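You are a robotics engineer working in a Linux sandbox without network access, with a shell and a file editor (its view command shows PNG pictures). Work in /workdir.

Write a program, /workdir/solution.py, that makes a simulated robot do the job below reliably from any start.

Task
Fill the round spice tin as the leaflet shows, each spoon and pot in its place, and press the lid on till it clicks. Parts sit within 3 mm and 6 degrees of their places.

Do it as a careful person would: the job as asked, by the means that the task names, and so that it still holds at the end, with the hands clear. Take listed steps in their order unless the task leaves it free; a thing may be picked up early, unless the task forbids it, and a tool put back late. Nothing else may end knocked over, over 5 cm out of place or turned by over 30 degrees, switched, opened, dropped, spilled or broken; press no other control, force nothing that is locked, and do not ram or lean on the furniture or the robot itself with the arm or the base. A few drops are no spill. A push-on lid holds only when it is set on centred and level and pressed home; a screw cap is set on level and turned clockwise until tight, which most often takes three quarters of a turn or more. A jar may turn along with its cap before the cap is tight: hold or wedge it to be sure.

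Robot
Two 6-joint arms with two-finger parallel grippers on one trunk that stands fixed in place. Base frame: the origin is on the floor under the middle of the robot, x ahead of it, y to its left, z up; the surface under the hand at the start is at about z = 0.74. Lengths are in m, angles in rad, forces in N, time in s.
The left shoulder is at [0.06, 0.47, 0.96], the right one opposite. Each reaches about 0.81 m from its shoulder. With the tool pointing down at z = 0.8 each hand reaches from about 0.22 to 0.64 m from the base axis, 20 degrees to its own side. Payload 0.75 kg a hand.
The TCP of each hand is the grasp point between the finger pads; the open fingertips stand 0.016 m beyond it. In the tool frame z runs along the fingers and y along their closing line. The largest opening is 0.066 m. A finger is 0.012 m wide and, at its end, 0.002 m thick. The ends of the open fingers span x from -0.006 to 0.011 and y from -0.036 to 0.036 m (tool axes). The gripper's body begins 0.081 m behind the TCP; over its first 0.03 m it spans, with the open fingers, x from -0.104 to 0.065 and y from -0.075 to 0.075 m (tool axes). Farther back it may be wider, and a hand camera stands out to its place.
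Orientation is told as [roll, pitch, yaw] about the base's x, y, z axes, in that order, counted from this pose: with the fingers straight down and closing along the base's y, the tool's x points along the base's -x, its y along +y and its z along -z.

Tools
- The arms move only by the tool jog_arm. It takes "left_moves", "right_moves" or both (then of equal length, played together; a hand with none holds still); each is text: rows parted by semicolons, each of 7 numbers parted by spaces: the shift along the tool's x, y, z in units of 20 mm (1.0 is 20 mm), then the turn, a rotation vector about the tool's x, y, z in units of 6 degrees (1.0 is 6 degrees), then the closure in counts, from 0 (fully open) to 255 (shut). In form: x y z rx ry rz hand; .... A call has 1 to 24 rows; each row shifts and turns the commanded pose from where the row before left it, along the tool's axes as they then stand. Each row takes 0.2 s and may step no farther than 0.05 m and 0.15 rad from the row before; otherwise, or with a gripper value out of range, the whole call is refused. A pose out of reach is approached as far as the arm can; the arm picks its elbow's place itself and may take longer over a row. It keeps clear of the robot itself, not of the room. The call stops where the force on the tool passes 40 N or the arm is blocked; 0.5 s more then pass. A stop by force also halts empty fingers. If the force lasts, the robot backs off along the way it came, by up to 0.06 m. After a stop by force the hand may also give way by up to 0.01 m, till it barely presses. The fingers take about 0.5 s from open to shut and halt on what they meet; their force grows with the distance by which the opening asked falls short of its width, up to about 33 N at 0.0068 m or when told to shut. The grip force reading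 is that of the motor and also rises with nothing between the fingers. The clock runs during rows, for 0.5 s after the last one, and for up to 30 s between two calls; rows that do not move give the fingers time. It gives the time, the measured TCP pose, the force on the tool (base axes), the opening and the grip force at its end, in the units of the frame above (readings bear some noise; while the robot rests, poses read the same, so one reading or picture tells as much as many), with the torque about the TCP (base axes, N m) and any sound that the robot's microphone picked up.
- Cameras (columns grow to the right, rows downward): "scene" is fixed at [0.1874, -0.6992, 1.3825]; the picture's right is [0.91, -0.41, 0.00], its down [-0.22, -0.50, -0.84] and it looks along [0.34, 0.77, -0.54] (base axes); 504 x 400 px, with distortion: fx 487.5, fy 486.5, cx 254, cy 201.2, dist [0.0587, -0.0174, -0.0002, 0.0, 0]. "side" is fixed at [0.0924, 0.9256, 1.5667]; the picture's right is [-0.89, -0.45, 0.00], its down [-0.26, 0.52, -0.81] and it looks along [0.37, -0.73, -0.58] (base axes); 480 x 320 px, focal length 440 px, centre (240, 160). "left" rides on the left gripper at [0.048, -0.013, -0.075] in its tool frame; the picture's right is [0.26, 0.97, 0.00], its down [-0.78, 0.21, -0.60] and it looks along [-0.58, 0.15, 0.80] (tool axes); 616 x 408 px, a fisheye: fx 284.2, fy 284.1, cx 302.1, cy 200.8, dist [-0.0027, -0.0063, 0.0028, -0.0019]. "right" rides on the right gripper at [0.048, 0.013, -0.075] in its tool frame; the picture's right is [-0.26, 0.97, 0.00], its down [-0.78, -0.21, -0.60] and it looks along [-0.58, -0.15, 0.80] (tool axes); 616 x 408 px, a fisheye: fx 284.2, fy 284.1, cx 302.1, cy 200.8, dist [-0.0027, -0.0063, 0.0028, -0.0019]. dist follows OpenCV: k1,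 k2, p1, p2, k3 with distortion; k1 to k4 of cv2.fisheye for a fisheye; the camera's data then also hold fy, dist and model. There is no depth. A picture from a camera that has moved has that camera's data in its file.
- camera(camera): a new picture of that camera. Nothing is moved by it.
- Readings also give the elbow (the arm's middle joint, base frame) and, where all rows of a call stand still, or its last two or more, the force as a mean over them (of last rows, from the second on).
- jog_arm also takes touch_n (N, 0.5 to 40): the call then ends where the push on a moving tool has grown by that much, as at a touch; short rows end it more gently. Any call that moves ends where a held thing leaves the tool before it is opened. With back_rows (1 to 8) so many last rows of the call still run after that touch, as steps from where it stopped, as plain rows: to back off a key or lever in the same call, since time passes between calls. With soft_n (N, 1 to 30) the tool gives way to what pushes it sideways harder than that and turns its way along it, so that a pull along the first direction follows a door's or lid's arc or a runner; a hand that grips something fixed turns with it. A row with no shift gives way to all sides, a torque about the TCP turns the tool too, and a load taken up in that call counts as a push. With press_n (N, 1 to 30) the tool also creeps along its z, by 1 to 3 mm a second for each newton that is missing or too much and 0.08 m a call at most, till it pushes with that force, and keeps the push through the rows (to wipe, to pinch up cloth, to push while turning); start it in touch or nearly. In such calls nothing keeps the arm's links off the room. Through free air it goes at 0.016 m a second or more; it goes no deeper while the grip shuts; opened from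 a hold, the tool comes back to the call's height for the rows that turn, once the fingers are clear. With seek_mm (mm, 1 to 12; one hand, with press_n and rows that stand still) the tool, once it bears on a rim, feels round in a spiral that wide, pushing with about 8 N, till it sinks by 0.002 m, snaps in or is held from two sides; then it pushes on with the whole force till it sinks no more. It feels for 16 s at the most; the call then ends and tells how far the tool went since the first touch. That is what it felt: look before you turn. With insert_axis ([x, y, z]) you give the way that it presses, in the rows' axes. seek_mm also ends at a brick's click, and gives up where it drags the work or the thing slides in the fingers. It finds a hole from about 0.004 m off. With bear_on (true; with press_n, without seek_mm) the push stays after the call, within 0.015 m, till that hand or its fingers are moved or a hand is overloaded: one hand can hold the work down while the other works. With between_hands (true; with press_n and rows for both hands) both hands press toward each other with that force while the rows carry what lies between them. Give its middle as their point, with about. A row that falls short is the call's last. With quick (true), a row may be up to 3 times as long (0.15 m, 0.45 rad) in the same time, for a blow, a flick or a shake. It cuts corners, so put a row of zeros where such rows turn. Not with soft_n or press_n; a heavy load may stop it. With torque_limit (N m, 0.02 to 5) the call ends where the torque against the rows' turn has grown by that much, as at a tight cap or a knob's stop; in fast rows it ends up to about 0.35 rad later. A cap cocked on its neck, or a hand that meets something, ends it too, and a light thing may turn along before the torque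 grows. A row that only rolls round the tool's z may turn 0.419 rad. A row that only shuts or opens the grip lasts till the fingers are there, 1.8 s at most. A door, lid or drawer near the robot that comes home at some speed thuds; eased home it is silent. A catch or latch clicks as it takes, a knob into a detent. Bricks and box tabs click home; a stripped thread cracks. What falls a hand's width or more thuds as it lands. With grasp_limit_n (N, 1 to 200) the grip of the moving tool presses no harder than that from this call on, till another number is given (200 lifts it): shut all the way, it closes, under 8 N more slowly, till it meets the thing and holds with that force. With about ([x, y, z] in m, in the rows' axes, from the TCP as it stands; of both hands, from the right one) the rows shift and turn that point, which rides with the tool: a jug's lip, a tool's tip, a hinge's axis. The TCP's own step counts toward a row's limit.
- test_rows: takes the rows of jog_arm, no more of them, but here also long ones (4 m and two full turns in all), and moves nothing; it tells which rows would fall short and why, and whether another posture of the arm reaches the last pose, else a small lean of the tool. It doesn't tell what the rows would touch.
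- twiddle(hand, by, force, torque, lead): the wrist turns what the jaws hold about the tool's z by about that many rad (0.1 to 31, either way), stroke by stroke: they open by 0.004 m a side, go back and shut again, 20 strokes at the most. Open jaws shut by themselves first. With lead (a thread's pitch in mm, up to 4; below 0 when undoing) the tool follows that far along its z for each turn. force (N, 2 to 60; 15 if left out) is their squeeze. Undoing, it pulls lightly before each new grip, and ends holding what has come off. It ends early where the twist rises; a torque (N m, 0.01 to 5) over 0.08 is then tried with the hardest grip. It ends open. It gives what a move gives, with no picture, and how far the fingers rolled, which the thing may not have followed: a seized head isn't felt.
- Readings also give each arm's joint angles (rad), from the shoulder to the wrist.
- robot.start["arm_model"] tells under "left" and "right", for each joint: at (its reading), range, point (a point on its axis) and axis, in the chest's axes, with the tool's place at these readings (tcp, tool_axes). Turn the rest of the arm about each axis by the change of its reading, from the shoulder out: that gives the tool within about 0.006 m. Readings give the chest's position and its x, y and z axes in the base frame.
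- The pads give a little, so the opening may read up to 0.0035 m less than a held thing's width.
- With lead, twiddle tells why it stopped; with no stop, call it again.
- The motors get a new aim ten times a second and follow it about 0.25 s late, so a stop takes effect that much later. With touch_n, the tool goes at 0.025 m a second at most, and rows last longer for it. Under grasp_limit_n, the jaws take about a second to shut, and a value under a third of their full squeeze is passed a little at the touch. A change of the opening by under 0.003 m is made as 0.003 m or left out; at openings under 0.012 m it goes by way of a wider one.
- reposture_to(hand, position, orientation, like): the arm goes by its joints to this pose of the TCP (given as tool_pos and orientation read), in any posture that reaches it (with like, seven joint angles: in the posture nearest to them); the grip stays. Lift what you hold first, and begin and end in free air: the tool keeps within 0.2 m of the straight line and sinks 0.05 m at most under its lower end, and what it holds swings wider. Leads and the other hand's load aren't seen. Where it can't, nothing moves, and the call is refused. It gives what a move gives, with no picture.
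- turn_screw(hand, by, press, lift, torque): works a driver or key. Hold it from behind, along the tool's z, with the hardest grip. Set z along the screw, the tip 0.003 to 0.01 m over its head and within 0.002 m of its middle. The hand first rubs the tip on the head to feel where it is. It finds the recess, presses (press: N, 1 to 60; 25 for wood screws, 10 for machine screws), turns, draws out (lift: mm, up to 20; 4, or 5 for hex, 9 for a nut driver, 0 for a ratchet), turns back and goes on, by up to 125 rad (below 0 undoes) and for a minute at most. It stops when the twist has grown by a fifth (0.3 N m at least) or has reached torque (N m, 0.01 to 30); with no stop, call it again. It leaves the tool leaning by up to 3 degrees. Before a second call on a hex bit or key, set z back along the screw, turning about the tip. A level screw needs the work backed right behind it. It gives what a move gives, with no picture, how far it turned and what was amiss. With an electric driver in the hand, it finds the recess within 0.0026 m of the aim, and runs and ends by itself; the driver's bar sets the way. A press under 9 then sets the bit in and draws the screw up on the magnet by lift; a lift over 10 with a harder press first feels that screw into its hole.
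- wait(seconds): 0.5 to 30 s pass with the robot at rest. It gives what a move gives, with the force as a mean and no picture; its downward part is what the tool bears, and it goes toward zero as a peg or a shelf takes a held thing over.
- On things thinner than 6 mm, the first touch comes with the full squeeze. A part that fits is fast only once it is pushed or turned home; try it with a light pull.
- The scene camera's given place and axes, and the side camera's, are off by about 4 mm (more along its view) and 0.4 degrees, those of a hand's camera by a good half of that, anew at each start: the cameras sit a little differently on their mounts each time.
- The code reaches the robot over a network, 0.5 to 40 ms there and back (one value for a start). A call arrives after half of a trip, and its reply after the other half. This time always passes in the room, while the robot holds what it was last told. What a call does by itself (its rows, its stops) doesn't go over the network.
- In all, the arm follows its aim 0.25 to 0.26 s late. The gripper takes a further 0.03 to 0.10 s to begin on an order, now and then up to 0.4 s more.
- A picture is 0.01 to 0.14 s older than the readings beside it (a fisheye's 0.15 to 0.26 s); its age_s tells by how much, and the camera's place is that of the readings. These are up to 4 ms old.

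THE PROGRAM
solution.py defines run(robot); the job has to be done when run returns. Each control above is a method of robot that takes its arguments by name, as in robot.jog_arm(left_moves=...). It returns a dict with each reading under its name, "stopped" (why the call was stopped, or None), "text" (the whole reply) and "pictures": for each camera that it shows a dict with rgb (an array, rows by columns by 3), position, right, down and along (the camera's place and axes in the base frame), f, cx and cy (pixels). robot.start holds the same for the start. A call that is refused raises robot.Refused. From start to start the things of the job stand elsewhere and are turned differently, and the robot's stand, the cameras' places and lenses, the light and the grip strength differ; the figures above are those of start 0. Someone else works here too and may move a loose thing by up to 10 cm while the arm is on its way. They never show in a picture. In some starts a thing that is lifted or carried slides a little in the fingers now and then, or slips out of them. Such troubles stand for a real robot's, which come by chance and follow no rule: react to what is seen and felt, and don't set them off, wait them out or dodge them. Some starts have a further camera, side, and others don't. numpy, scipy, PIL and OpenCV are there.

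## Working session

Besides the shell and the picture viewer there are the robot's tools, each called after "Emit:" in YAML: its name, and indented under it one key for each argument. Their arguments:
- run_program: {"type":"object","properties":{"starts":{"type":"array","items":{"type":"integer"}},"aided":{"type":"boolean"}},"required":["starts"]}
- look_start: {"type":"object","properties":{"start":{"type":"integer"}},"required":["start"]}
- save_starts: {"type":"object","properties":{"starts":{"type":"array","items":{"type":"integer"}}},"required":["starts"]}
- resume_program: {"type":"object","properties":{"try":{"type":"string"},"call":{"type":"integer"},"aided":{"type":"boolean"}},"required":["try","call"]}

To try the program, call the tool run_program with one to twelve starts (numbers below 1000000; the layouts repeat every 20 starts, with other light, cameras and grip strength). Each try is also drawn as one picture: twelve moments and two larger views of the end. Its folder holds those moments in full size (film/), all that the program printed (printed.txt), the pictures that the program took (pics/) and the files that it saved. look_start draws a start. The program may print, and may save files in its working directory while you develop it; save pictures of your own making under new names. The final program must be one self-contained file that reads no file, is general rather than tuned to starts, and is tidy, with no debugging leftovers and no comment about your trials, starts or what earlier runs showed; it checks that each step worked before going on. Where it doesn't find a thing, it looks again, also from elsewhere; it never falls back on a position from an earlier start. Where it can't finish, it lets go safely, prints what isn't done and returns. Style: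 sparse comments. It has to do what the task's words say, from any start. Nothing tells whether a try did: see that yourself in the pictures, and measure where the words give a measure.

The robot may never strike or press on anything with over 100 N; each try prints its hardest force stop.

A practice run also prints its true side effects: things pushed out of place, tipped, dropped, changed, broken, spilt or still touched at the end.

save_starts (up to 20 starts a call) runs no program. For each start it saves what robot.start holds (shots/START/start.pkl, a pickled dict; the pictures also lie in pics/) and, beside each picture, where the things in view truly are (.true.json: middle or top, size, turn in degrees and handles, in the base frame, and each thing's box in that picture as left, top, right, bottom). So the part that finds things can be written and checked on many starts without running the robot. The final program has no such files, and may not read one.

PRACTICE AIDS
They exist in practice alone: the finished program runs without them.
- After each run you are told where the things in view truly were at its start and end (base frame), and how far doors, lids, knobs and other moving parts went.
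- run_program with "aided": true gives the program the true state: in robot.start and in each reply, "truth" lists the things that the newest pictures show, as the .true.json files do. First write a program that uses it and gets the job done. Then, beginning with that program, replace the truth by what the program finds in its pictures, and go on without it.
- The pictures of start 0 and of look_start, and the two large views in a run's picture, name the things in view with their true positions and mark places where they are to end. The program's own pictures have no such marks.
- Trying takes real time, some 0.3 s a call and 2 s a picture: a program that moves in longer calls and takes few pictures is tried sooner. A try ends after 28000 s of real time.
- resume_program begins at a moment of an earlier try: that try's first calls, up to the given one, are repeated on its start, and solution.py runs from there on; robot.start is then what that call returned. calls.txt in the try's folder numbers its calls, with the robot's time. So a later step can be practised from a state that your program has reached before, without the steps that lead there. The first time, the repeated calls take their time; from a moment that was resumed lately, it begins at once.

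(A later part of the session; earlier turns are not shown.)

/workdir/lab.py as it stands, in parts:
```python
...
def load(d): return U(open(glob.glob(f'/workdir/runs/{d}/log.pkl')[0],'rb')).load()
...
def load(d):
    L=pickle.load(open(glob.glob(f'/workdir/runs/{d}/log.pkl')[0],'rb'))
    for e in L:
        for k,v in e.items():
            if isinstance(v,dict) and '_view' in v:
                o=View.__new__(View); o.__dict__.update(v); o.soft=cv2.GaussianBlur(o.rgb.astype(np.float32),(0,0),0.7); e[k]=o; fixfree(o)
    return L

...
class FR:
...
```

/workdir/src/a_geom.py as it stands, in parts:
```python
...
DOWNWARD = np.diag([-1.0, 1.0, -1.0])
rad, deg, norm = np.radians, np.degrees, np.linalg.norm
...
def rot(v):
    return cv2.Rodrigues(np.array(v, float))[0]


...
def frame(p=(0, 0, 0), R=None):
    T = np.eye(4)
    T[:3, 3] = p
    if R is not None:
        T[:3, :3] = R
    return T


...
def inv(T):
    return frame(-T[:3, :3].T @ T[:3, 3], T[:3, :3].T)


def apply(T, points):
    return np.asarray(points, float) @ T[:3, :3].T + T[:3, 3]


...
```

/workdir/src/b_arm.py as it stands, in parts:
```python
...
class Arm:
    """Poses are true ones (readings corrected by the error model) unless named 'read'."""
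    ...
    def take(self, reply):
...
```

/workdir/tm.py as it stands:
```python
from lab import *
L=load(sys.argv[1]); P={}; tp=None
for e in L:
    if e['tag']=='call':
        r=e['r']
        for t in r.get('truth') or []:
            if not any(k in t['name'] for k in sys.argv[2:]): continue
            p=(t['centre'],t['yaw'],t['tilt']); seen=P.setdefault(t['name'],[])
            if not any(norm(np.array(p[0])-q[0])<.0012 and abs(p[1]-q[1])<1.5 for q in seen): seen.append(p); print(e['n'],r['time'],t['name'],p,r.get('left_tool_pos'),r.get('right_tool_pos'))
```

```bash
cd /workdir && cat > slip.py <<'E'
# true movement of the carried thing in the fingers
from lab import *
np.set_printoptions(precision=0)
def readT(r,h):
    a,b,c=r[h+'_orientation']; return frame(r[h+'_tool_pos'],rot([0,0,c])@rot([0,b,0])@rot([a,0,0])@DOWNWARD)
for d in sys.argv[1:]:
    L=load(d); cur=None; print(d)
    A={h:Arm(FR(L[0]['r']),h) for h in('left','right')}
    c=[e for e in L if e['tag']=='calib'][0]
    for a,er in zip(A.values(),c['errors']): a.errors=er
    for i,e in enumerate(L):
        if e['tag']=='plan' and cur is None: h=e['h']
        if e['tag']=='gripped': cur=e['name']; p0=None; t0=None
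        if e['tag']=='call' and cur and h+'_tool_pos' in e['r'] and e['name']!='camera':
            r=e['r']; a=A[h]; a.take(r); T=a.pose
            t=[t for t in r.get('truth',[]) if t['name'].endswith(cur)]
            if not t: continue
            t=min(t,key=lambda t:norm(T[:3,3]-t['centre'])); p=apply(inv(T),t['centre'])*1e3
            if p0 is None: p0=p; t0=r['time']; o0=r[h+'_opening']; z0=t['centre'][2]; zl=z0
            gone=r[h+'_opening']<.002
            if gone or (norm(p-p0)>3.2 and r[h+'_opening']<o0+.003):
                print('  ',i,'#',e['n'],cur,'OUT' if gone else 'slid','t+%.1f'%(r['time']-t0),'lift %.0f'%((zl-z0)*1e3),'by',p-p0,'open %.1f'%(r[h+'_opening']*1e3),t['centre'],'tilt',t['tilt'],r.get('heard') or '','tcp',T[:3,3]*1e3 if gone else '')
                p0=p
            zl=t['centre'][2]
            if gone or r[h+'_opening']>o0+.004: cur=None
E
python3 slip.py 022_start{0,1,9,18} 023_start{2,3,4,5,6,7,8,10}
```

```text
022_start0
   277 # 189 spoon slid t+4.5 lift 0 by [-3.  0.  2.] open 6.7 [0.346, -0.077, 0.854] tilt 20  tcp 
   429 # 292 salt pot slid t+5.3 lift 0 by [ 1. -8.  3.] open 48.6 [0.408, -0.036, 0.839] tilt 2  tcp 
   436 # 297 salt pot slid t+13.3 lift 52 by [-3. -2.  1.] open 48.6 [0.415, -0.119, 0.8] tilt 0  tcp 
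   443 # 302 salt pot slid t+19.3 lift 1 by [2. 0. 3.] open 48.6 [0.414, -0.116, 0.771] tilt 1  tcp 
   475 # 323 cardamom pot slid t+5.3 lift 0 by [ 8. -2. -5.] open 48.6 [0.383, -0.075, 0.847] tilt 1  tcp 
   481 # 327 cardamom pot slid t+11.8 lift 69 by [ 1. -3. -0.] open 48.6 [0.468, -0.079, 0.848] tilt 1  tcp 
   526 # 359 turmeric pot slid t+5.3 lift 0 by [ 3. -7. -3.] open 48.9 [0.386, 0.013, 0.85] tilt 2  tcp 
   527 # 360 turmeric pot slid t+9.2 lift 63 by [-4. -5.  3.] open 48.9 [0.429, -0.078, 0.848] tilt 2  tcp 
   574 # 392 chilli pot slid t+5.5 lift 0 by [-6. -8.  4.] open 48.6 [0.449, -0.103, 0.845] tilt 1  tcp 
   575 # 393 chilli pot slid t+8.2 lift 56 by [-4.  2.  2.] open 48.6 [0.424, -0.152, 0.846] tilt 0  tcp 
   619 # 422 coriander pot slid t+5.3 lift 0 by [-0. -8.  3.] open 48.6 [0.352, -0.122, 0.841] tilt 6  tcp 
   663 # 451 pepper pot slid t+4.3 lift 0 by [ 4. -0. -1.] open 48.6 [0.354, -0.09, 0.842] tilt 0  tcp 
   725 # 493 cumin pot slid t+5.3 lift 0 by [-1. -6.  6.] open 48.3 [0.453, -0.014, 0.842] tilt 1  tcp 
022_start1
   179 # 121 spoon slid t+9.5 lift 21 by [ 4.  1. -1.] open 6.8 [0.325, -0.097, 0.854] tilt 22  tcp 
   362 # 239 spoon slid t+5.3 lift 0 by [ 4.  2. -1.] open 5.6 [0.27, -0.1, 0.853] tilt 11  tcp 
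   437 # 295 salt pot slid t+5.4 lift 0 by [-1.  4.  2.] open 48.6 [0.372, -0.041, 0.849] tilt 2  tcp 
   496 # 339 cardamom pot slid t+5.3 lift 0 by [-4. -0.  1.] open 48.4 [0.333, -0.086, 0.85] tilt 1  tcp 
   543 # 371 turmeric pot slid t+5.3 lift 0 by [-1.  2.  6.] open 48.4 [0.353, 0.008, 0.842] tilt 1  tcp 
   544 # 372 turmeric pot slid t+8.7 lift 57 by [ 1.  3. -1.] open 48.4 [0.36, -0.092, 0.843] tilt 1  tcp 
   588 # 401 chilli pot slid t+5.4 lift 0 by [ 1.  5. -3.] open 48.6 [0.406, -0.101, 0.846] tilt 3  tcp 
   634 # 432 coriander pot slid t+5.4 lift 0 by [-0.  5.  3.] open 48.4 [0.368, -0.046, 0.846] tilt 1  tcp 
   725 # 493 cumin pot slid t+5.3 lift 0 by [0. 4. 1.] open 48.6 [0.388, -0.043, 0.85] tilt 1  tcp 
   835 # 541 lid slid t+7.9 lift 54 by [ 1.  3. -0.] open 26.8 [0.346, -0.127, 0.85] tilt 1  tcp 
022_start9
   174 # 120 spoon slid t+9.2 lift 20 by [ 1. -2. -3.] open 3.9 [0.369, -0.08, 0.859] tilt 13  tcp 
   322 # 219 spoon slid t+5.4 lift 48 by [ 1. -2. -2.] open 4.6 [0.362, -0.046, 0.854] tilt 13  tcp 
   489 # 334 salt pot slid t+7.9 lift 55 by [ 3.  2. -1.] open 48.8 [0.393, -0.09, 0.842] tilt 1  tcp 
   545 # 373 cardamom pot slid t+13.0 lift 62 by [ 0.  3. -1.] open 48.6 [0.458, -0.081, 0.845] tilt 1  tcp 
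   595 # 410 turmeric pot slid t+7.7 lift 56 by [ 3.  1. -2.] open 48.8 [0.42, -0.079, 0.846] tilt 2  tcp 
   702 # 483 coriander pot slid t+16.7 lift 15 by [ 2.  2. -1.] open 48.6 [0.347, -0.142, 0.804] tilt 0  tcp 
   845 # 581 cumin pot slid t+5.4 lift 0 by [ 3. -0. -2.] open 48.5 [0.446, -0.012, 0.844] tilt 5  tcp 
022_start18
   175 # 118 spoon slid t+4.9 lift 0 by [ 2. -4. -1.] open 15.8 [0.341, -0.093, 0.851] tilt 10  tcp 
   441 # 302 salt pot slid t+5.3 lift 0 by [ 5. -1. -3.] open 48.8 [0.399, -0.026, 0.845] tilt 1  tcp 
   448 # 307 salt pot OUT t+14.2 lift 57 by [-17.  38.  59.] open 0.0 [0.451, -0.156, 0.776] tilt 107  tcp [ 400. -124.  837.]
023_start2
   167 # 117 spoon slid t+5.3 lift 0 by [-2.  2. -2.] open 6.3 [0.353, -0.09, 0.852] tilt 23  tcp 
   277 # 194 spoon slid t+4.6 lift 0 by [-1.  4. -1.] open 4.9 [0.324, -0.081, 0.854] tilt 7  tcp 
   344 # 243 salt pot slid t+5.4 lift 0 by [-3.  4.  2.] open 48.6 [0.392, -0.078, 0.841] tilt 2  tcp 
   393 # 277 cardamom pot slid t+9.2 lift 63 by [-1. -4. -0.] open 48.6 [0.366, -0.122, 0.851] tilt 1  tcp 
   440 # 309 turmeric pot slid t+5.3 lift 0 by [-2. -4.  2.] open 48.3 [0.389, 0.002, 0.847] tilt 1  tcp 
   441 # 310 turmeric pot slid t+8.2 lift 59 by [-2.  2.  2.] open 48.3 [0.402, -0.079, 0.846] tilt 1  tcp 
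   487 # 341 chilli pot slid t+5.4 lift 0 by [-5.  2.  3.] open 48.6 [0.426, -0.13, 0.848] tilt 3  tcp 
   537 # 376 coriander pot slid t+5.5 lift 0 by [-4.  1.  3.] open 48.6 [0.33, -0.134, 0.846] tilt 2  tcp 
   636 # 445 cumin pot slid t+5.5 lift 0 by [-4.  4.  4.] open 48.6 [0.442, -0.017, 0.844] tilt 2  tcp 
   743 # 492 lid slid t+4.8 lift 0 by [-2.  2.  1.] open 26.9 [0.371, -0.094, 0.852] tilt 2  tcp 
   749 # 495 lid slid t+11.5 lift 64 by [ 5.  2. -2.] open 26.9 [0.348, -0.169, 0.925] tilt 40  tcp 
   763 # 502 lid slid t+23.9 lift 165 by [-5. -2.  2.] open 26.9 [0.366, -0.099, 0.856] tilt 3  tcp 
   770 # 506 lid slid t+31.8 lift 65 by [ 5.  2. -2.] open 26.9 [0.348, -0.168, 0.925] tilt 39  tcp 
   784 # 513 lid slid t+44.1 lift 161 by [-4. -2.  2.] open 26.9 [0.366, -0.099, 0.856] tilt 3  tcp 
023_start3
   178 # 116 spoon slid t+5.3 lift 0 by [ 1.  1. -3.] open 5.2 [0.36, -0.094, 0.856] tilt 20  tcp 
   385 # 260 spoon slid t+5.0 lift 0 by [ 0.  3. -3.] open 6.3 [0.322, -0.091, 0.852] tilt 18  tcp 
   457 # 314 salt pot slid t+5.4 lift 0 by [-3. 10.  3.] open 48.8 [0.401, -0.041, 0.847] tilt 2  tcp 
   512 # 354 cardamom pot slid t+5.3 lift 0 by [-4. -3.  1.] open 48.8 [0.382, -0.094, 0.847] tilt 1  tcp 
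   623 # 428 turmeric pot slid t+5.3 lift 0 by [-5.  6.  2.] open 48.5 [0.397, -0.078, 0.848] tilt 2  tcp 
   672 # 462 chilli pot slid t+5.5 lift 0 by [-4.  8.  2.] open 48.5 [0.448, -0.107, 0.843] tilt 1  tcp 
   673 # 463 chilli pot slid t+8.2 lift 49 by [ 3.  2. -2.] open 48.5 [0.417, -0.153, 0.843] tilt 1  tcp 
   723 # 498 coriander pot slid t+5.4 lift 0 by [-3.  8.  3.] open 48.5 [0.347, -0.126, 0.841] tilt 2  tcp 
   772 # 532 pepper pot slid t+4.1 lift 0 by [ 2.  5. -1.] open 48.8 [0.34, -0.104, 0.845] tilt 2  tcp 
   819 # 564 cumin pot slid t+5.6 lift 0 by [-3.  9.  2.] open 48.8 [0.434, -0.021, 0.846] tilt 3  tcp 
   821 # 566 cumin pot slid t+9.5 lift 63 by [ 1.  2. -2.] open 48.8 [0.39, -0.063, 0.846] tilt 3  tcp 
   928 # 613 lid slid t+4.9 lift 0 by [-2.  6. -0.] open 27.0 [0.376, -0.096, 0.853] tilt 6  tcp 
   934 # 616 lid slid t+11.6 lift 63 by [ 4. -5. -3.] open 27.0 [0.354, -0.174, 0.93] tilt 44  tcp 
   941 # 620 lid slid t+20.2 lift 165 by [-4.  4.  3.] open 27.0 [0.373, -0.104, 0.859] tilt 9  tcp 
   948 # 624 lid slid t+28.8 lift 60 by [ 2. -5. -0.] open 27.0 [0.65, -0.117, 0.804] tilt 0  tcp 
023_start4
   184 # 128 spoon slid t+10.8 lift 52 by [ 3. -0. -3.] open 4.4 [0.361, -0.179, 0.815] tilt 6  tcp 
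023_start5
   171 # 120 spoon slid t+5.3 lift 0 by [ 2. -3.  3.] open 5.3 [0.347, -0.081, 0.853] tilt 22  tcp 
   347 # 245 salt pot slid t+5.4 lift 0 by [ 6. -2. -3.] open 48.6 [0.392, -0.037, 0.843] tilt 4  tcp 
   392 # 275 cardamom pot slid t+5.4 lift 0 by [-0.  6.  0.] open 48.6 [0.383, -0.095, 0.848] tilt 1  tcp 
   504 # 350 turmeric pot slid t+5.4 lift 0 by [ 7.  0. -5.] open 48.6 [0.41, -0.043, 0.844] tilt 1  tcp 
   552 # 383 chilli pot slid t+5.3 lift 0 by [ 5. -1. -4.] open 48.6 [0.376, -0.116, 0.846] tilt 1  tcp 
   605 # 421 coriander pot slid t+5.3 lift 0 by [ 5. -3. -3.] open 48.3 [0.342, -0.104, 0.847] tilt 1  tcp 
   665 # 458 pepper pot OUT t+11.7 lift 121 by [ 11. -22. 118.] open 0.0 [0.396, -0.065, 0.775] tilt 72  tcp [399. -34. 931.]
023_start6
   173 # 117 spoon slid t+4.7 lift 0 by [-4.  0.  2.] open 15.8 [0.345, -0.081, 0.849] tilt 9  tcp 
   337 # 233 spoon slid t+5.3 lift 0 by [ 2.  2. -1.] open 15.7 [0.321, -0.102, 0.862] tilt 11  tcp 
   448 # 311 salt pot slid t+5.4 lift 0 by [-4. -6.  4.] open 48.8 [0.405, -0.021, 0.844] tilt 0  tcp 
   449 # 312 salt pot slid t+9.1 lift 55 by [-3. -0.  2.] open 48.8 [0.392, -0.081, 0.842] tilt 1  tcp 
   501 # 349 cardamom pot slid t+5.3 lift 0 by [ 8. -7. -6.] open 48.4 [0.357, -0.054, 0.85] tilt 1  tcp 
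   502 # 350 cardamom pot slid t+9.7 lift 62 by [-1. -8.  1.] open 48.4 [0.373, -0.105, 0.846] tilt 1  tcp 
   547 # 380 turmeric pot slid t+5.3 lift 0 by [ -2. -15.   1.] open 48.4 [0.421, -0.042, 0.841] tilt 0  tcp 
   548 # 381 turmeric pot slid t+7.8 lift 42 by [-5. -0.  3.] open 48.4 [0.432, -0.12, 0.842] tilt 0  tcp 
   596 # 414 chilli pot slid t+5.4 lift 0 by [-10.  -8.   6.] open 48.6 [0.36, -0.093, 0.846] tilt 1  tcp 
   645 # 448 coriander pot slid t+5.4 lift 0 by [-5. -6.  3.] open 48.4 [0.407, -0.005, 0.85] tilt 1  tcp 
   646 # 449 coriander pot slid t+9.8 lift 62 by [-5.  1.  3.] open 48.4 [0.342, -0.078, 0.85] tilt 1  tcp 
   749 # 522 cumin pot slid t+5.5 lift 0 by [-5. -2.  4.] open 48.4 [0.463, -0.004, 0.85] tilt 2  tcp 
   750 # 523 cumin pot slid t+8.4 lift 65 by [-3.  2.  2.] open 48.4 [0.416, -0.046, 0.848] tilt 2  tcp 
   776 # 543 cumin pot slid t+33.9 lift 22 by [ 4. -2. -3.] open 48.4 [0.35, -0.033, 0.923] tilt 29  tcp 
   842 # 567 cumin pot slid t+65.8 lift 128 by [ 4.  3. -2.] open 48.4 [0.562, 0.111, 0.805] tilt 1  tcp 
023_start7
   192 # 130 spoon slid t+17.6 lift 14 by [ 3.  0. -1.] open 6.5 [0.357, -0.179, 0.813] tilt 2  tcp 
   254 # 175 spoon slid t+4.7 lift 0 by [ 1.  4. -2.] open 5.7 [0.334, -0.053, 0.855] tilt 10  tcp 
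   317 # 220 salt pot slid t+5.3 lift 0 by [-3.  1.  3.] open 49.0 [0.404, -0.017, 0.846] tilt 1  tcp 
   367 # 255 cardamom pot slid t+5.4 lift 0 by [-2. -5.  0.] open 48.6 [0.369, -0.059, 0.849] tilt 1  tcp 
   373 # 259 cardamom pot slid t+13.0 lift 61 by [-2. -2.  1.] open 48.6 [0.462, -0.077, 0.845] tilt 0  tcp 
   417 # 290 turmeric pot slid t+5.3 lift 0 by [-4. -4.  2.] open 49.0 [0.377, 0.0, 0.845] tilt 1  tcp 
   418 # 291 turmeric pot slid t+8.7 lift 52 by [-4.  3.  2.] open 49.0 [0.412, -0.083, 0.845] tilt 1  tcp 
   466 # 324 chilli pot slid t+7.9 lift 58 by [-2.  2. -1.] open 48.6 [0.388, -0.17, 0.85] tilt 2  tcp 
   515 # 358 coriander pot slid t+5.4 lift 0 by [-2.  2.  3.] open 48.6 [0.342, -0.101, 0.846] tilt 1  tcp 
   606 # 419 cumin pot slid t+5.3 lift 0 by [-3.  3.  2.] open 48.6 [0.454, 0.005, 0.845] tilt 2  tcp 
   727 # 475 lid slid t+4.8 lift 0 by [-2.  5.  1.] open 27.0 [0.379, -0.076, 0.851] tilt 7  tcp 
   733 # 478 lid slid t+11.6 lift 65 by [ 6. -2. -4.] open 27.0 [0.36, -0.151, 0.927] tilt 44  tcp 
   747 # 485 lid slid t+24.0 lift 164 by [-6.  1.  3.] open 27.0 [0.382, -0.078, 0.856] tilt 8  tcp 
023_start8
   304 # 212 spoon slid t+5.4 lift 0 by [-2. -1.  4.] open 5.3 [0.314, -0.086, 0.858] tilt 18  tcp 
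   411 # 286 salt pot slid t+5.3 lift 0 by [-2. -3.  1.] open 48.6 [0.386, -0.061, 0.847] tilt 2  tcp 
   464 # 324 cardamom pot slid t+5.4 lift 0 by [ 3.  1. -4.] open 48.3 [0.352, -0.073, 0.847] tilt 1  tcp 
   466 # 326 cardamom pot slid t+10.7 lift 60 by [ 2. -2. -1.] open 48.3 [0.362, -0.114, 0.848] tilt 1  tcp 
   514 # 359 turmeric pot slid t+5.4 lift 0 by [ 4. -4. -4.] open 48.6 [0.378, 0.005, 0.844] tilt 3  tcp 
   515 # 360 turmeric pot slid t+8.9 lift 54 by [-1. -4.  2.] open 48.6 [0.397, -0.077, 0.843] tilt 3  tcp 
   565 # 395 chilli pot OUT t+3.0 lift 0 by [41. 19. 64.] open 0.0 [0.512, 0.029, 0.767] tilt 0  tcp [515.   8. 871.]
   643 # 450 chilli pot slid t+5.3 lift 0 by [-4. -6.  2.] open 48.6 [0.41, -0.134, 0.849] tilt 0  tcp 
   693 # 485 coriander pot slid t+4.6 lift 0 by [-1. -4.  3.] open 48.5 [0.326, -0.141, 0.842] tilt 1  tcp 
   791 # 553 cumin pot slid t+5.3 lift 0 by [-2. -4.  3.] open 48.6 [0.435, -0.015, 0.844] tilt 2  tcp 
   898 # 600 lid slid t+4.5 lift 0 by [-2. -3.  1.] open 26.8 [0.368, -0.091, 0.854] tilt 5  tcp 
023_start10
```

```bash
cd /workdir && cat > cl.py <<'E'
# calls from..to with a thing's truth
from lab import *
np.set_printoptions(precision=0)
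L=load(sys.argv[1]); name=sys.argv[2]; a,b=map(int,sys.argv[3:5]); n=0
for i,e in enumerate(L):
    if e['tag']=='call': n=e['n']
    if not a<=n<=b: continue
    if e['tag']=='call' and e['name']!='camera':
        r=e['r']; h='left' if 'left_moves' in e['kw'] else 'right' if 'right_moves' in e['kw'] else h
        print(i,'#',n,h[0],len(e['kw'].get(h+'_moves','').split(';')),round(r.get('time',0),1),np.array(r.get(h+'_tool_pos',0))*1e3,'o%.1f'%(1e3*r[h+'_opening']),r.get('heard') or '',(r.get('stopped') or '')[:50],[(*[int(1e3*c) for c in x['centre']],int(x['yaw']),x['tilt']) for x in r.get('truth',[]) if x['name'].endswith(name)])
    elif e['tag']=='msg': print('  MSG',e['text'][:80])
    elif e['tag'] in('fit','tin'): print('  ',i,e['tag'],e.get('name',''),'%.2f/%d'%(e['share'],e['count']),e['T'][:3,3]*1e3)
    elif e['tag'] in('plan','gripped'): print('  ',e['tag'],e['name'])
E
python3 cl.py 023_start10 spoon 104 130 | cut -c1-150; python3 lv.py 023_start10 t 0 400 | grep -E "calib|MSG|PLAN"; python3 tm.py 023_start10 'spice tin' | head; python3 cl.py 023_start5 'pepper pot' 450 458
```

```text
98 # 76 calib [ 406.7 -115.7  740. ] yaw -81 lean 0.0 [0.3 0.5 0.6 0.5 0.4 0.4]
158 # 108 PLAN spoon left merit -7.0 tilt 56 az -45 -> -77
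176 # 122 PLAN spoon left merit -8.2 tilt 52 az -51 -> -87
177 # 122 MSG turn 10 merit -3.8 az -77
232 # 163 MSG the tin is not where it was
267 # 177 MSG the tin was not found
300 # 189 MSG the tin was not found
1 0.8 spice tin ([0.402, -0.118, 0.762], -81.0, 0) [0.2672, 0.1132, 1.0966] [0.3668, -0.1995, 0.9745]
1 0.8 spice tin lid ([0.637, -0.131, 0.772], 89.0, 0) [0.2672, 0.1132, 1.0966] [0.3668, -0.1995, 0.9745]
112 202.7 spice tin leaflet ([0.911, -0.031, 0.873], -97.0, 0) [0.6628, 0.1291, 0.8481] [0.3257, -0.3321, 1.0427]
647 # 450 l 5 744.7 [406.  54. 790.] o48.6   [(407, 58, 767, 74, 0)]
   gripped pepper pot
  MSG turn 70 merit -3.1 az -74
650 # 451 l 7 747.1 [406.  56. 813.] o48.3   [(407, 60, 772, 69, 0)]
651 # 452 l 19 751.4 [336. -84. 867.] o48.3   [(336, -81, 827, 45, 0)]
652 # 453 l 1 752.5 [336. -84. 867.] o48.3   [(336, -81, 827, 45, 0)]
   654 tin  0.67/122 [ 393. -128.  740.]
   655 fit pepper pot 0.40/44 [338. -90. 813.]
  MSG the pepper pot was not seen in the hand
657 # 455 l 11 755.5 [344. -41. 934.] o48.3   [(341, -36, 893, 57, 4)]
658 # 456 l 1 756.5 [344. -41. 934.] o48.3   [(341, -36, 893, 57, 4)]
   660 tin  0.52/62 [ 393. -128.  739.]
   661 tin  0.47/59 [ 393. -128.  738.]
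   662 tin  0.09/38 [503. 113. 740.]
   663 tin  0.25/134 [ 560. -378.  739.]
   664 tin  0.17/33 [ 334. -156.  740.]
665 # 458 l 7 758.8 [398. -32. 931.] o0.0  stopped in row 5 (left hand): the held thing left  [(396, -65, 775, 18, 72)]
  MSG the left arm was stopped: stopped in row 5 (left hand): the held thing left the Traceback (most recent call last):
  File "/workdir/cl.py", line 9, in <module>
    r=e['r']; h='left' if 'left_moves' in e['kw'] else 'right' if 'right_moves' in e['kw'] else h
                                                                                                ^
NameError: name 'h' is not defined
```

```bash
cd /workdir && sed -i 's/; n=0$/; n=0; h="left"/' cl.py; python3 cl.py 023_start10 spoon 109 126 | cut -c1-150;  python3 cl.py 023_start10 spoon 155 164 | cut -c1-150
```

```text
159 # 109 r 24 192.9 [ 360. -312. 1042.] o65.9   [(660, 126, 779, -92, 0), (659, 56, 779, -92, 0)]
160 # 110 r 6 194.6 [ 327. -331. 1043.] o65.9   [(660, 126, 779, -92, 0), (659, 56, 779, -92, 0)]
161 # 111 l 24 199.9 [642. 128. 960.] o30.0   [(660, 126, 779, -92, 0), (659, 56, 779, -92, 0)]
162 # 112 l 11 202.7 [663. 129. 848.] o30.0   [(660, 126, 779, -92, 0), (659, 56, 779, -92, 0)]
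163 # 113 l 1 203.8 [662. 129. 848.] o30.0   [(660, 126, 779, -92, 0), (659, 56, 779, -92, 0)]
   165 fit spoon 0.74/35 [661. 131. 748.]
166 # 115 l 2 204.9 [661. 131. 839.] o30.0   [(660, 126, 779, -92, 0), (659, 56, 779, -92, 0)]
167 # 116 l 7 206.8 [660. 132. 803.] o30.0   [(660, 126, 779, -92, 0), (659, 56, 779, -92, 0)]
168 # 117 l 1 207.8 [660. 132. 802.] o30.0   [(660, 126, 779, -92, 0), (659, 56, 779, -92, 0)]
   170 fit spoon 0.76/47 [661. 131. 748.]
171 # 119 l 2 208.9 [659. 130. 800.] o30.0   [(660, 126, 779, -92, 0), (659, 56, 779, -92, 0)]
172 # 120 l 2 209.8 [662. 131. 802.] o30.0   [(660, 126, 779, -92, 0), (659, 56, 779, -92, 0)]
173 # 121 l 2 211.0 [662. 131. 802.] o30.0   [(660, 126, 779, -92, 0), (659, 56, 779, -92, 0)]
174 # 122 l 5 212.7 [661. 131. 802.] o3.8   [(656, 130, 779, -38, 7), (653, 57, 779, -94, 0)]
   gripped spoon
   plan spoon
  MSG turn 10 merit -3.8 az -77
178 # 123 l 7 215.0 [661. 131. 822.] o3.8   [(656, 130, 799, -38, 7), (646, 56, 793, -97, 9)]
179 # 124 l 23 220.2 [351. -92. 875.] o3.8   [(349, -81, 857, -72, 12), (328, -125, 820, -103, 26)]
180 # 125 l 1 221.2 [351. -92. 876.] o3.8   [(348, -81, 857, -72, 12), (328, -125, 820, -103, 26)]
   182 tin  0.51/157 [ 407. -116.  741.]
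221 # 155 l 2 253.1 [ 376. -192.  818.] o3.8   [(372, -188, 798, -72, 4), (328, -124, 819, -101, 26)]
222 # 156 l 2 254.0 [ 376. -192.  818.] o3.8   [(372, -188, 797, -72, 4), (328, -124, 819, -101, 26)]
223 # 157 l 2 254.9 [ 375. -192.  818.] o3.8   [(372, -188, 797, -72, 4), (328, -124, 819, -101, 26)]
224 # 158 l 2 255.9 [ 376. -192.  818.] o3.8   [(372, -188, 797, -72, 4), (328, -124, 819, -101, 26)]
225 # 159 l 7 257.8 [ 378. -193.  812.] o3.8   [(374, -189, 791, -71, 5), (329, -123, 819, -99, 28)]
226 # 160 l 1 258.8 [ 378. -193.  811.] o3.8   [(374, -189, 791, -71, 5), (329, -123, 819, -99, 28)]
228 # 162 l 1 259.8 [ 378. -193.  811.] o3.8   [(374, -189, 791, -71, 5), (329, -123, 819, -99, 28)]
   230 tin  0.66/76 [ 407. -115.  740.]
   231 tin  0.34/119 [ 408. -115.  739.]
  MSG the tin is not where it was
233 # 164 r 15 263.4 [ 324. -332. 1041.] o65.9   [(374, -189, 790, -71, 5), (329, -123, 819, -99, 28)]
```

View /workdir/runs/023_start10/film.png

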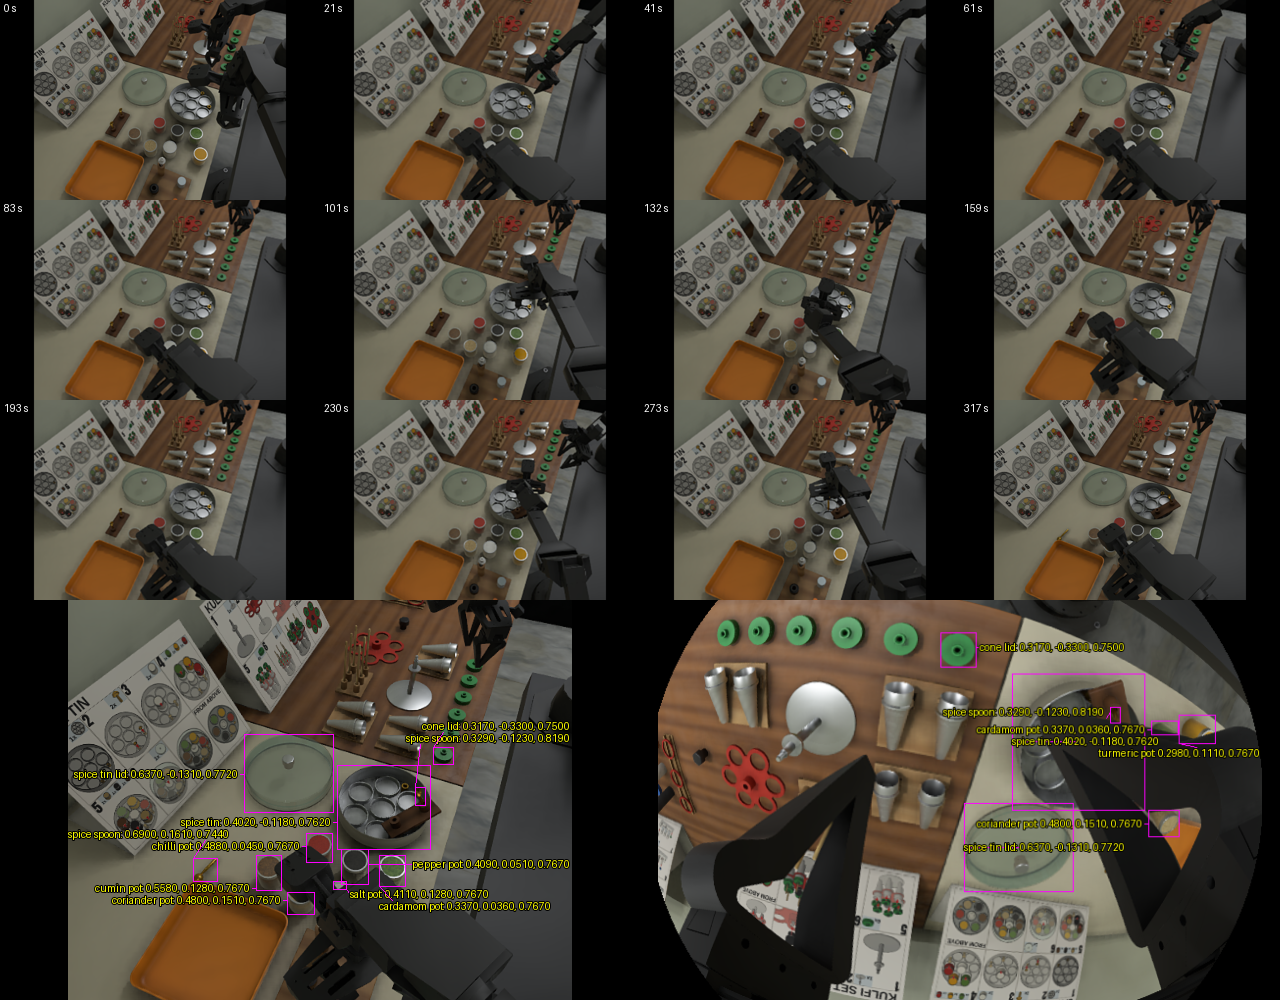

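```bash
cd /workdir && python3 lv.py 023_start4 t 156 400 | grep -E "SITS|MSG|PLAN|fit spoon .* n(8|16)" | cut -c1-150 | head -30;  python3 lv.py 023_start6 t 748 800 | cut -c1-150 | head -20; python3 lv.py 023_start2 t 735 1000 | cut -c1-150 | head -50
```

```text
158 # 108 PLAN spoon left merit -7.3 tilt 52 az -57 -> -84
165 # 114 fit spoon 0.72/41 n16 [660.7 132.8 747.9] yaw -93 lean 1.4 d [-0.2  1.1 -0.1] | err [-2.8  4.4 -0.2] yaw -94 tilt 0
171 # 119 fit spoon 0.74/46 n16 [659.7 133.3 746.9] yaw -93 lean 0.3 d [-1.   0.4 -0.9] | err [-3.3  4.4 -1.1] yaw -94 tilt 0
176 # 122 PLAN spoon left merit -4.3 tilt 48 az -40 -> -104
177 # 122 MSG turn 20 merit -4.6 az -84
226 # 159 fit spoon 0.73/97 n8 [ 360.1 -174.4  743.3] yaw -77 lean 3.3 d [-0.1  0.4  0.8] | err [-0.2  1.4 -0.8] yaw -77 tilt 5
227 # 159 SITS spoon [-0.3  1.9  0.7] [-3.4  0.1 22.8]
228 # 159 PLAN square right merit -3.0 tilt 25 az 83 -> 83
233 # 162 fit spoon 0.60/31 n8 [ 360.3 -174.9  744.4] yaw -77 lean 4.4 d [0.2 0.5 0.2] | err [0.  1.4 0.3] yaw -77 tilt 5
234 # 162 SITS spoon [-0.2  2.5  0.1] [-4.4 -0.  23. ]
243 # 169 fit spoon 0.72/41 n8 [ 360.5 -175.1  744.3] yaw -76 lean 4.6 d [0.3 0.5 0.1] | err [0.1 1.4 0.2] yaw -77 tilt 5
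244 # 169 SITS spoon [-0.1  2.5  0. ] [-4.6  0.  24.5]
250 # 172 MSG stem [3.7 4.8]
271 # 189 fit spoon 0.58/77 n8 [ 355.6 -175.9  744.5] yaw -99 lean 4.1 d [ 0.2 -0.4  0.7] | err [0.3 1.  0.4] yaw -100 tilt 5
272 # 189 SITS spoon [ 0.7 -2.2  0.6] [4.  0.9 1.9]
273 # 189 PLAN square right merit -3.0 tilt 21 az 81 -> 81
278 # 192 fit spoon 0.54/25 n8 [ 355.6 -175.8  743.4] yaw -99 lean 2.9 d [ 0.1 -0.2 -0.2] | err [ 0.4  1.9 -0.6] yaw -100 tilt 5
279 # 192 SITS spoon [ 0.7 -1.3 -0.2] [2.4 1.4 1.8]
287 # 198 fit spoon 0.39/21 n8 [ 355.6 -176.2  743.7] yaw -99 lean 3.1 d [ 0.5 -0.3 -0.4] | err [ 0.1  1.2 -0.3] yaw -100 tilt 5
288 # 198 MSG the spoon is not in its place
336 # 234 fit spoon 0.67/38 n16 [654.8  63.5 747.8] yaw -93 lean 0.7 d [ 2.   2.3 -0.2] | err [-2.3  3.8 -0.2] yaw -95 tilt 0
337 # 234 fit spoon 0.83/50 n16 [659.5  62.8 748. ] yaw -97 lean 0.6 d [ 6.7  1.6 -0. ] | err [ 2.2  2.8 -0. ] yaw -95 tilt 0
338 # 234 fit spoon 0.75/44 n16 [654.   63.5 747.9] yaw -84 lean 0.5 d [ 1.2  2.3 -0.1] | err [-3.   3.7 -0.1] yaw -95 tilt 0
339 # 234 fit spoon 0.07/3 n16 [ 361.7 -125.6  748. ] yaw -2 lean 0.2 d [-0.7  0.4 -0. ] | err [ 5.5 53.4  4. ] yaw -100 tilt 5
340 # 234 fit spoon 0.43/25 n16 [ 367.4 -131.8  748. ] yaw -142 lean 0.6 d [ 5.  -5.8 -0. ] | err [11.7 47.3  4. ] yaw -100 tilt 5
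341 # 234 fit spoon 0.40/24 n16 [ 347.2 -141.4  748. ] yaw 88 lean 1.0 d [-15.2 -15.4  -0. ] | err [-9.2 37.3  4. ] yaw -100 tilt 5
353 # 234 PLAN spoon right merit -2.4 tilt 7 az 48 -> 79
360 # 240 fit spoon 0.00/0 n16 [ 367.4 -131.8  748. ] yaw -142 lean 0.0 d [0. 0. 0.] | err [11.4 47.2  4. ] yaw -100 tilt 5
361 # 240 MSG the spoon is not where it was
754 # 525 fit cumin pot 0.67/76 n27 [421.4 -39.9 820.9] yaw -123 lean 1.8 d [ 0.2  0.1 -0.5] | err [ 5.4  5.2 -1.1] yaw -40 tilt 2
760 # 529 fit cumin pot 0.65/74 n27 [415.6 -41.6 770.6] yaw -123 lean 0.4 d [ 0.1 -0.2  0. ] | err [ 4.8  5.3 -0.4] yaw -40 tilt 1
773 # 541 tin 0.23/63 [ 404.7 -106.1  740.9] yaw -103 lean 0.7 | err [5.6 4.6 0.9] yaw -103 tilt 0
774 # 541 MSG the tin is not where it was
780 # 545 tin 0.25/27 [ 405.7 -141.8  740.7] yaw -75 lean 0.2 | err [  6.7 -30.7   0.7] yaw -103 tilt 0
781 # 545 tin 0.19/22 [385.9 -77.4 739.8] yaw -133 lean 0.1 | err [-13.1  33.6  -0.2] yaw -103 tilt 0
782 # 545 tin 0.46/36 [ 406.  -108.8  740. ] yaw -106 lean 0.3 | err [6.9 2.2 0. ] yaw -103 tilt 0
783 # 545 tin 0.07/39 [561.4 117.3 740.1] yaw -122 lean 0.1 | err [162.4 228.2   0.1] yaw -103 tilt 0
787 # 548 tin 0.48/119 [ 405.  -106.3  740.3] yaw -103 lean 0.7 | err [5.8 4.5 0.3] yaw -103 tilt 0
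788 # 548 tin 0.48/119 [ 405.  -106.3  740.3] yaw -103 lean 0.7 | err [5.8 4.5 0.3] yaw -103 tilt 0
789 # 548 tin 0.33/76 [357.2 -63.  740. ] yaw -103 lean 0.2 | err [-41.8  48.   -0. ] yaw -103 tilt 0
790 # 548 tin 0.21/87 [ 343.  -124.6  741.9] yaw -103 lean 0.3 | err [-56.1 -13.6   1.9] yaw -103 tilt 0
791 # 548 tin 0.27/79 [ 389.8 -169.2  741. ] yaw -104 lean 0.3 | err [ -9.3 -58.1   1. ] yaw -103 tilt 0
795 # 551 tin 0.38/87 [ 403.8 -106.   739.1] yaw -103 lean 0.2 | err [ 4.7  4.9 -0.9] yaw -103 tilt 0
796 # 551 tin 0.21/93 [ 450.6 -147.6  738.9] yaw -97 lean 0.1 | err [ 51.6 -36.6  -1.1] yaw -103 tilt 0
797 # 551 tin 0.35/84 [ 407.8 -106.5  738.7] yaw -106 lean 0.6 | err [ 9.   4.5 -1.3] yaw -103 tilt 0
798 # 551 tin 0.26/67 [ 389.7 -169.6  739.5] yaw -102 lean 0.3 | err [ -9.2 -58.7  -0.5] yaw -103 tilt 0
799 # 551 tin 0.20/113 [ 490.  -247.2  739.4] yaw -79 lean 0.2 | err [  90.9 -136.3   -0.6] yaw -103 tilt 0
737 # 488 fit lid 0.55/71 n1 [ 630.3 -122.7  739. ] yaw -1 lean 0.4 d [-0.1  0.1  0.7] | err [ 0.1  5.3 -1. ] yaw 86 tilt 0
740 # 490 gripped 0.0269
741 # 490 MSG turn 40 merit -0.2 az -52
747 # 494 fit lid 0.37/46 n27 [369.4 -89.7 819.6] yaw -51 lean 1.5 d [-1.1  0.9 -1. ] | err [-1.7  4.5 -0.4] yaw 36 tilt 2
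748 # 494 MSG the lid was not seen in the hand
752 # 497 tin 0.46/166 [ 392.7 -120.4  740.2] yaw -91 lean 0.1 | err [-0.3  4.6  0.2] yaw -92 tilt 0
753 # 497 tin 0.44/160 [ 392.7 -120.3  740.3] yaw -91 lean 0.0 | err [-0.3  4.7  0.3] yaw -92 tilt 0
754 # 497 tin 0.30/92 [ 335.2 -151.5  740.9] yaw -92 lean 0.1 | err [-57.8 -26.5   0.9] yaw -92 tilt 0
755 # 497 tin 0.25/93 [ 390.3 -185.7  741.7] yaw -92 lean 0.2 | err [ -2.7 -60.8   1.7] yaw -92 tilt 0
756 # 497 tin 0.17/56 [ 448.3 -154.2  739.3] yaw -92 lean 0.1 | err [ 55.3 -29.2  -0.7] yaw -92 tilt 0
761 # 500 MSG turn 50 merit -0.1 az -41
768 # 505 fit lid 0.33/41 n27 [361.2 -92.5 821.5] yaw -41 lean 1.7 d [-1.6  0.6 -0.7] | err [-1.6  4.6  0.5] yaw 46 tilt 2
769 # 505 MSG the lid was not seen in the hand
773 # 508 tin 0.45/160 [ 392.6 -120.6  740.1] yaw -92 lean 0.1 | err [-0.4  4.4  0.1] yaw -92 tilt 0
774 # 508 tin 0.45/160 [ 392.6 -120.6  740.1] yaw -92 lean 0.1 | err [-0.4  4.4  0.1] yaw -92 tilt 0
775 # 508 tin 0.31/93 [ 335.1 -151.3  740.3] yaw -92 lean 0.1 | err [-57.9 -26.3   0.3] yaw -92 tilt 0
776 # 508 tin 0.22/81 [ 390.  -185.8  741.6] yaw -92 lean 0.1 | err [ -3.  -60.8   1.6] yaw -92 tilt 0
777 # 508 tin 0.23/43 [ 333.6 -216.4  741.5] yaw -91 lean 0.2 | err [-59.5 -91.4   1.5] yaw -92 tilt 0
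782 # 511 MSG turn 50 merit -0.1 az -41
789 # 516 fit lid 0.41/52 n27 [361.6 -93.5 821.4] yaw -41 lean 1.7 d [-0.8 -0.  -1. ] | err [-1.2  3.6 -0.6] yaw 46 tilt 2
795 # 520 fit lid 0.45/57 n27 [ 392.3 -123.8  807. ] yaw -42 lean 0.2 d [-0.1  0.3 -0.3] | err [-0.7  4.4 -1. ] yaw 45 tilt 0
808 # 531 fit lid 0.48/46 n27 [ 392.  -121.3  778.6] yaw -43 lean 0.9 d [-0.6  0.3  0.2] | err [-1.6  4.4 -0.4] yaw 44 tilt 2
809 # 531 down [0.7 0.  1.8] lean 0.6
815 # 535 fit lid 0.48/60 n1 [ 392.1 -120.8  773.9] yaw -43 lean 0.0 d [-0.1 -0.  -1. ] | err [-1.   4.2 -1.1] yaw 44 tilt 0
816 # 535 SITS lid [-0.1 -0.2 -1. ] [ 0.2  0.2 49.2]
822 # 539 fit lid 0.40/62 n1 [ 394.  -121.5  772.2] yaw -43 lean 0.4 d [ 1.5 -0.5 -3.3] | err [ 0.8  3.6 -2.8] yaw 44 tilt 0
823 # 539 SITS lid [ 1.5 -0.5 -3.3] [-0.3  0.1 49. ]
824 # 539 PLAN lid right merit -0.1 tilt 4 az 47 -> 48
828 # 542 fit lid 0.57/69 n1 [ 391.8 -121.1  774.2] yaw -45 lean 0.4 d [-2.1  0.4  2. ] | err [-0.9  3.9 -0.8] yaw 44 tilt 0
834 # 547 fit lid 0.46/55 n1 [ 392.1 -120.9  774.7] yaw -46 lean 0.3 d [0.3 0.2 0.5] | err [-1.   4.  -0.3] yaw 44 tilt 0
838 # 550 gripped 0.0269
839 # 550 MSG turn 40 merit -0.0 az 42
845 # 554 fit lid 0.47/58 n27 [ 395.1 -119.3  820.6] yaw -51 lean 1.7 d [ 1.   0.6 -0.8] | err [-0.6  4.  -1.4] yaw 38 tilt 1
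851 # 558 fit lid 0.59/73 n27 [ 394.8 -117.1  807.5] yaw -51 lean 0.1 d [ 0.  -0.1  0.1] | err [-0.3  3.  -1.5] yaw 38 tilt 1
861 # 566 fit lid 0.61/71 n27 [ 393.  -118.4  779.9] yaw -51 lean 2.0 d [-0.3  0.3  0.1] | err [-0.4  3.5 -1.1] yaw 38 tilt 2
862 # 566 down [0.2 1.6 3.9] lean 2.0
868 # 570 fit lid 0.65/87 n1 [ 392.8 -119.8  778.3] yaw -52 lean 2.9 d [0.3 1.1 2.6] | err [-0.5  3.7 -0.7] yaw 38 tilt 3
869 # 570 SITS lid [1.  2.4 2.5] [-2.3  2.1 39.8]
874 # 573 fit lid 0.61/99 n1 [ 392.5 -119.7  778.6] yaw -51 lean 2.7 d [0.4 1.1 3.1] | err [-0.8  3.6 -0.4] yaw 38 tilt 3
875 # 573 SITS lid [1.  2.3 3. ] [-1.9  2.  40.4]
876 # 573 PLAN lid right merit -0.0 tilt 5 az 49 -> 48
880 # 576 fit lid 0.60/80 n1 [ 392.4 -119.7  778.5] yaw -50 lean 2.8 d [-0.1  0.  -0.2] | err [-0.9  3.7 -0.6] yaw 38 tilt 3
887 # 582 fit lid 0.50/59 n1 [ 392.6 -119.6  778.3] yaw -51 lean 2.8 d [ 0.2  0.1 -0.2] | err [-0.7  3.8 -0.7] yaw 38 tilt 3
890 # 584 gripped 0.0269
891 # 584 MSG turn 40 merit -0.0 az 48
897 # 588 fit lid 0.59/73 n27 [ 391.9 -120.7  819.7] yaw -52 lean 0.5 d [-0.  -0.4 -0.6] | err [-0.3  4.5 -1.3] yaw 37 tilt 1
903 # 592 fit lid 0.54/67 n27 [ 394.4 -115.   806.9] yaw -51 lean 0.3 d [0.2 0.1 0. ] | err [-0.6  3.9 -1.1] yaw 38 tilt 0
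916 # 603 fit lid 0.57/66 n27 [ 392.3 -119.2  779.1] yaw -51 lean 2.3 d [-0.2 -0.3  0.3] | err [-0.7  3.7 -0.9] yaw 38 tilt 3
917 # 603 down [0.8 0.5 3.4] lean 2.3
923 # 607 fit lid 0.60/76 n1 [ 391.7 -120.6  774.4] yaw -52 lean 0.2 d [-0.6 -0.2 -1.1] | err [-0.3  3.3 -0.6] yaw 38 tilt 0
```

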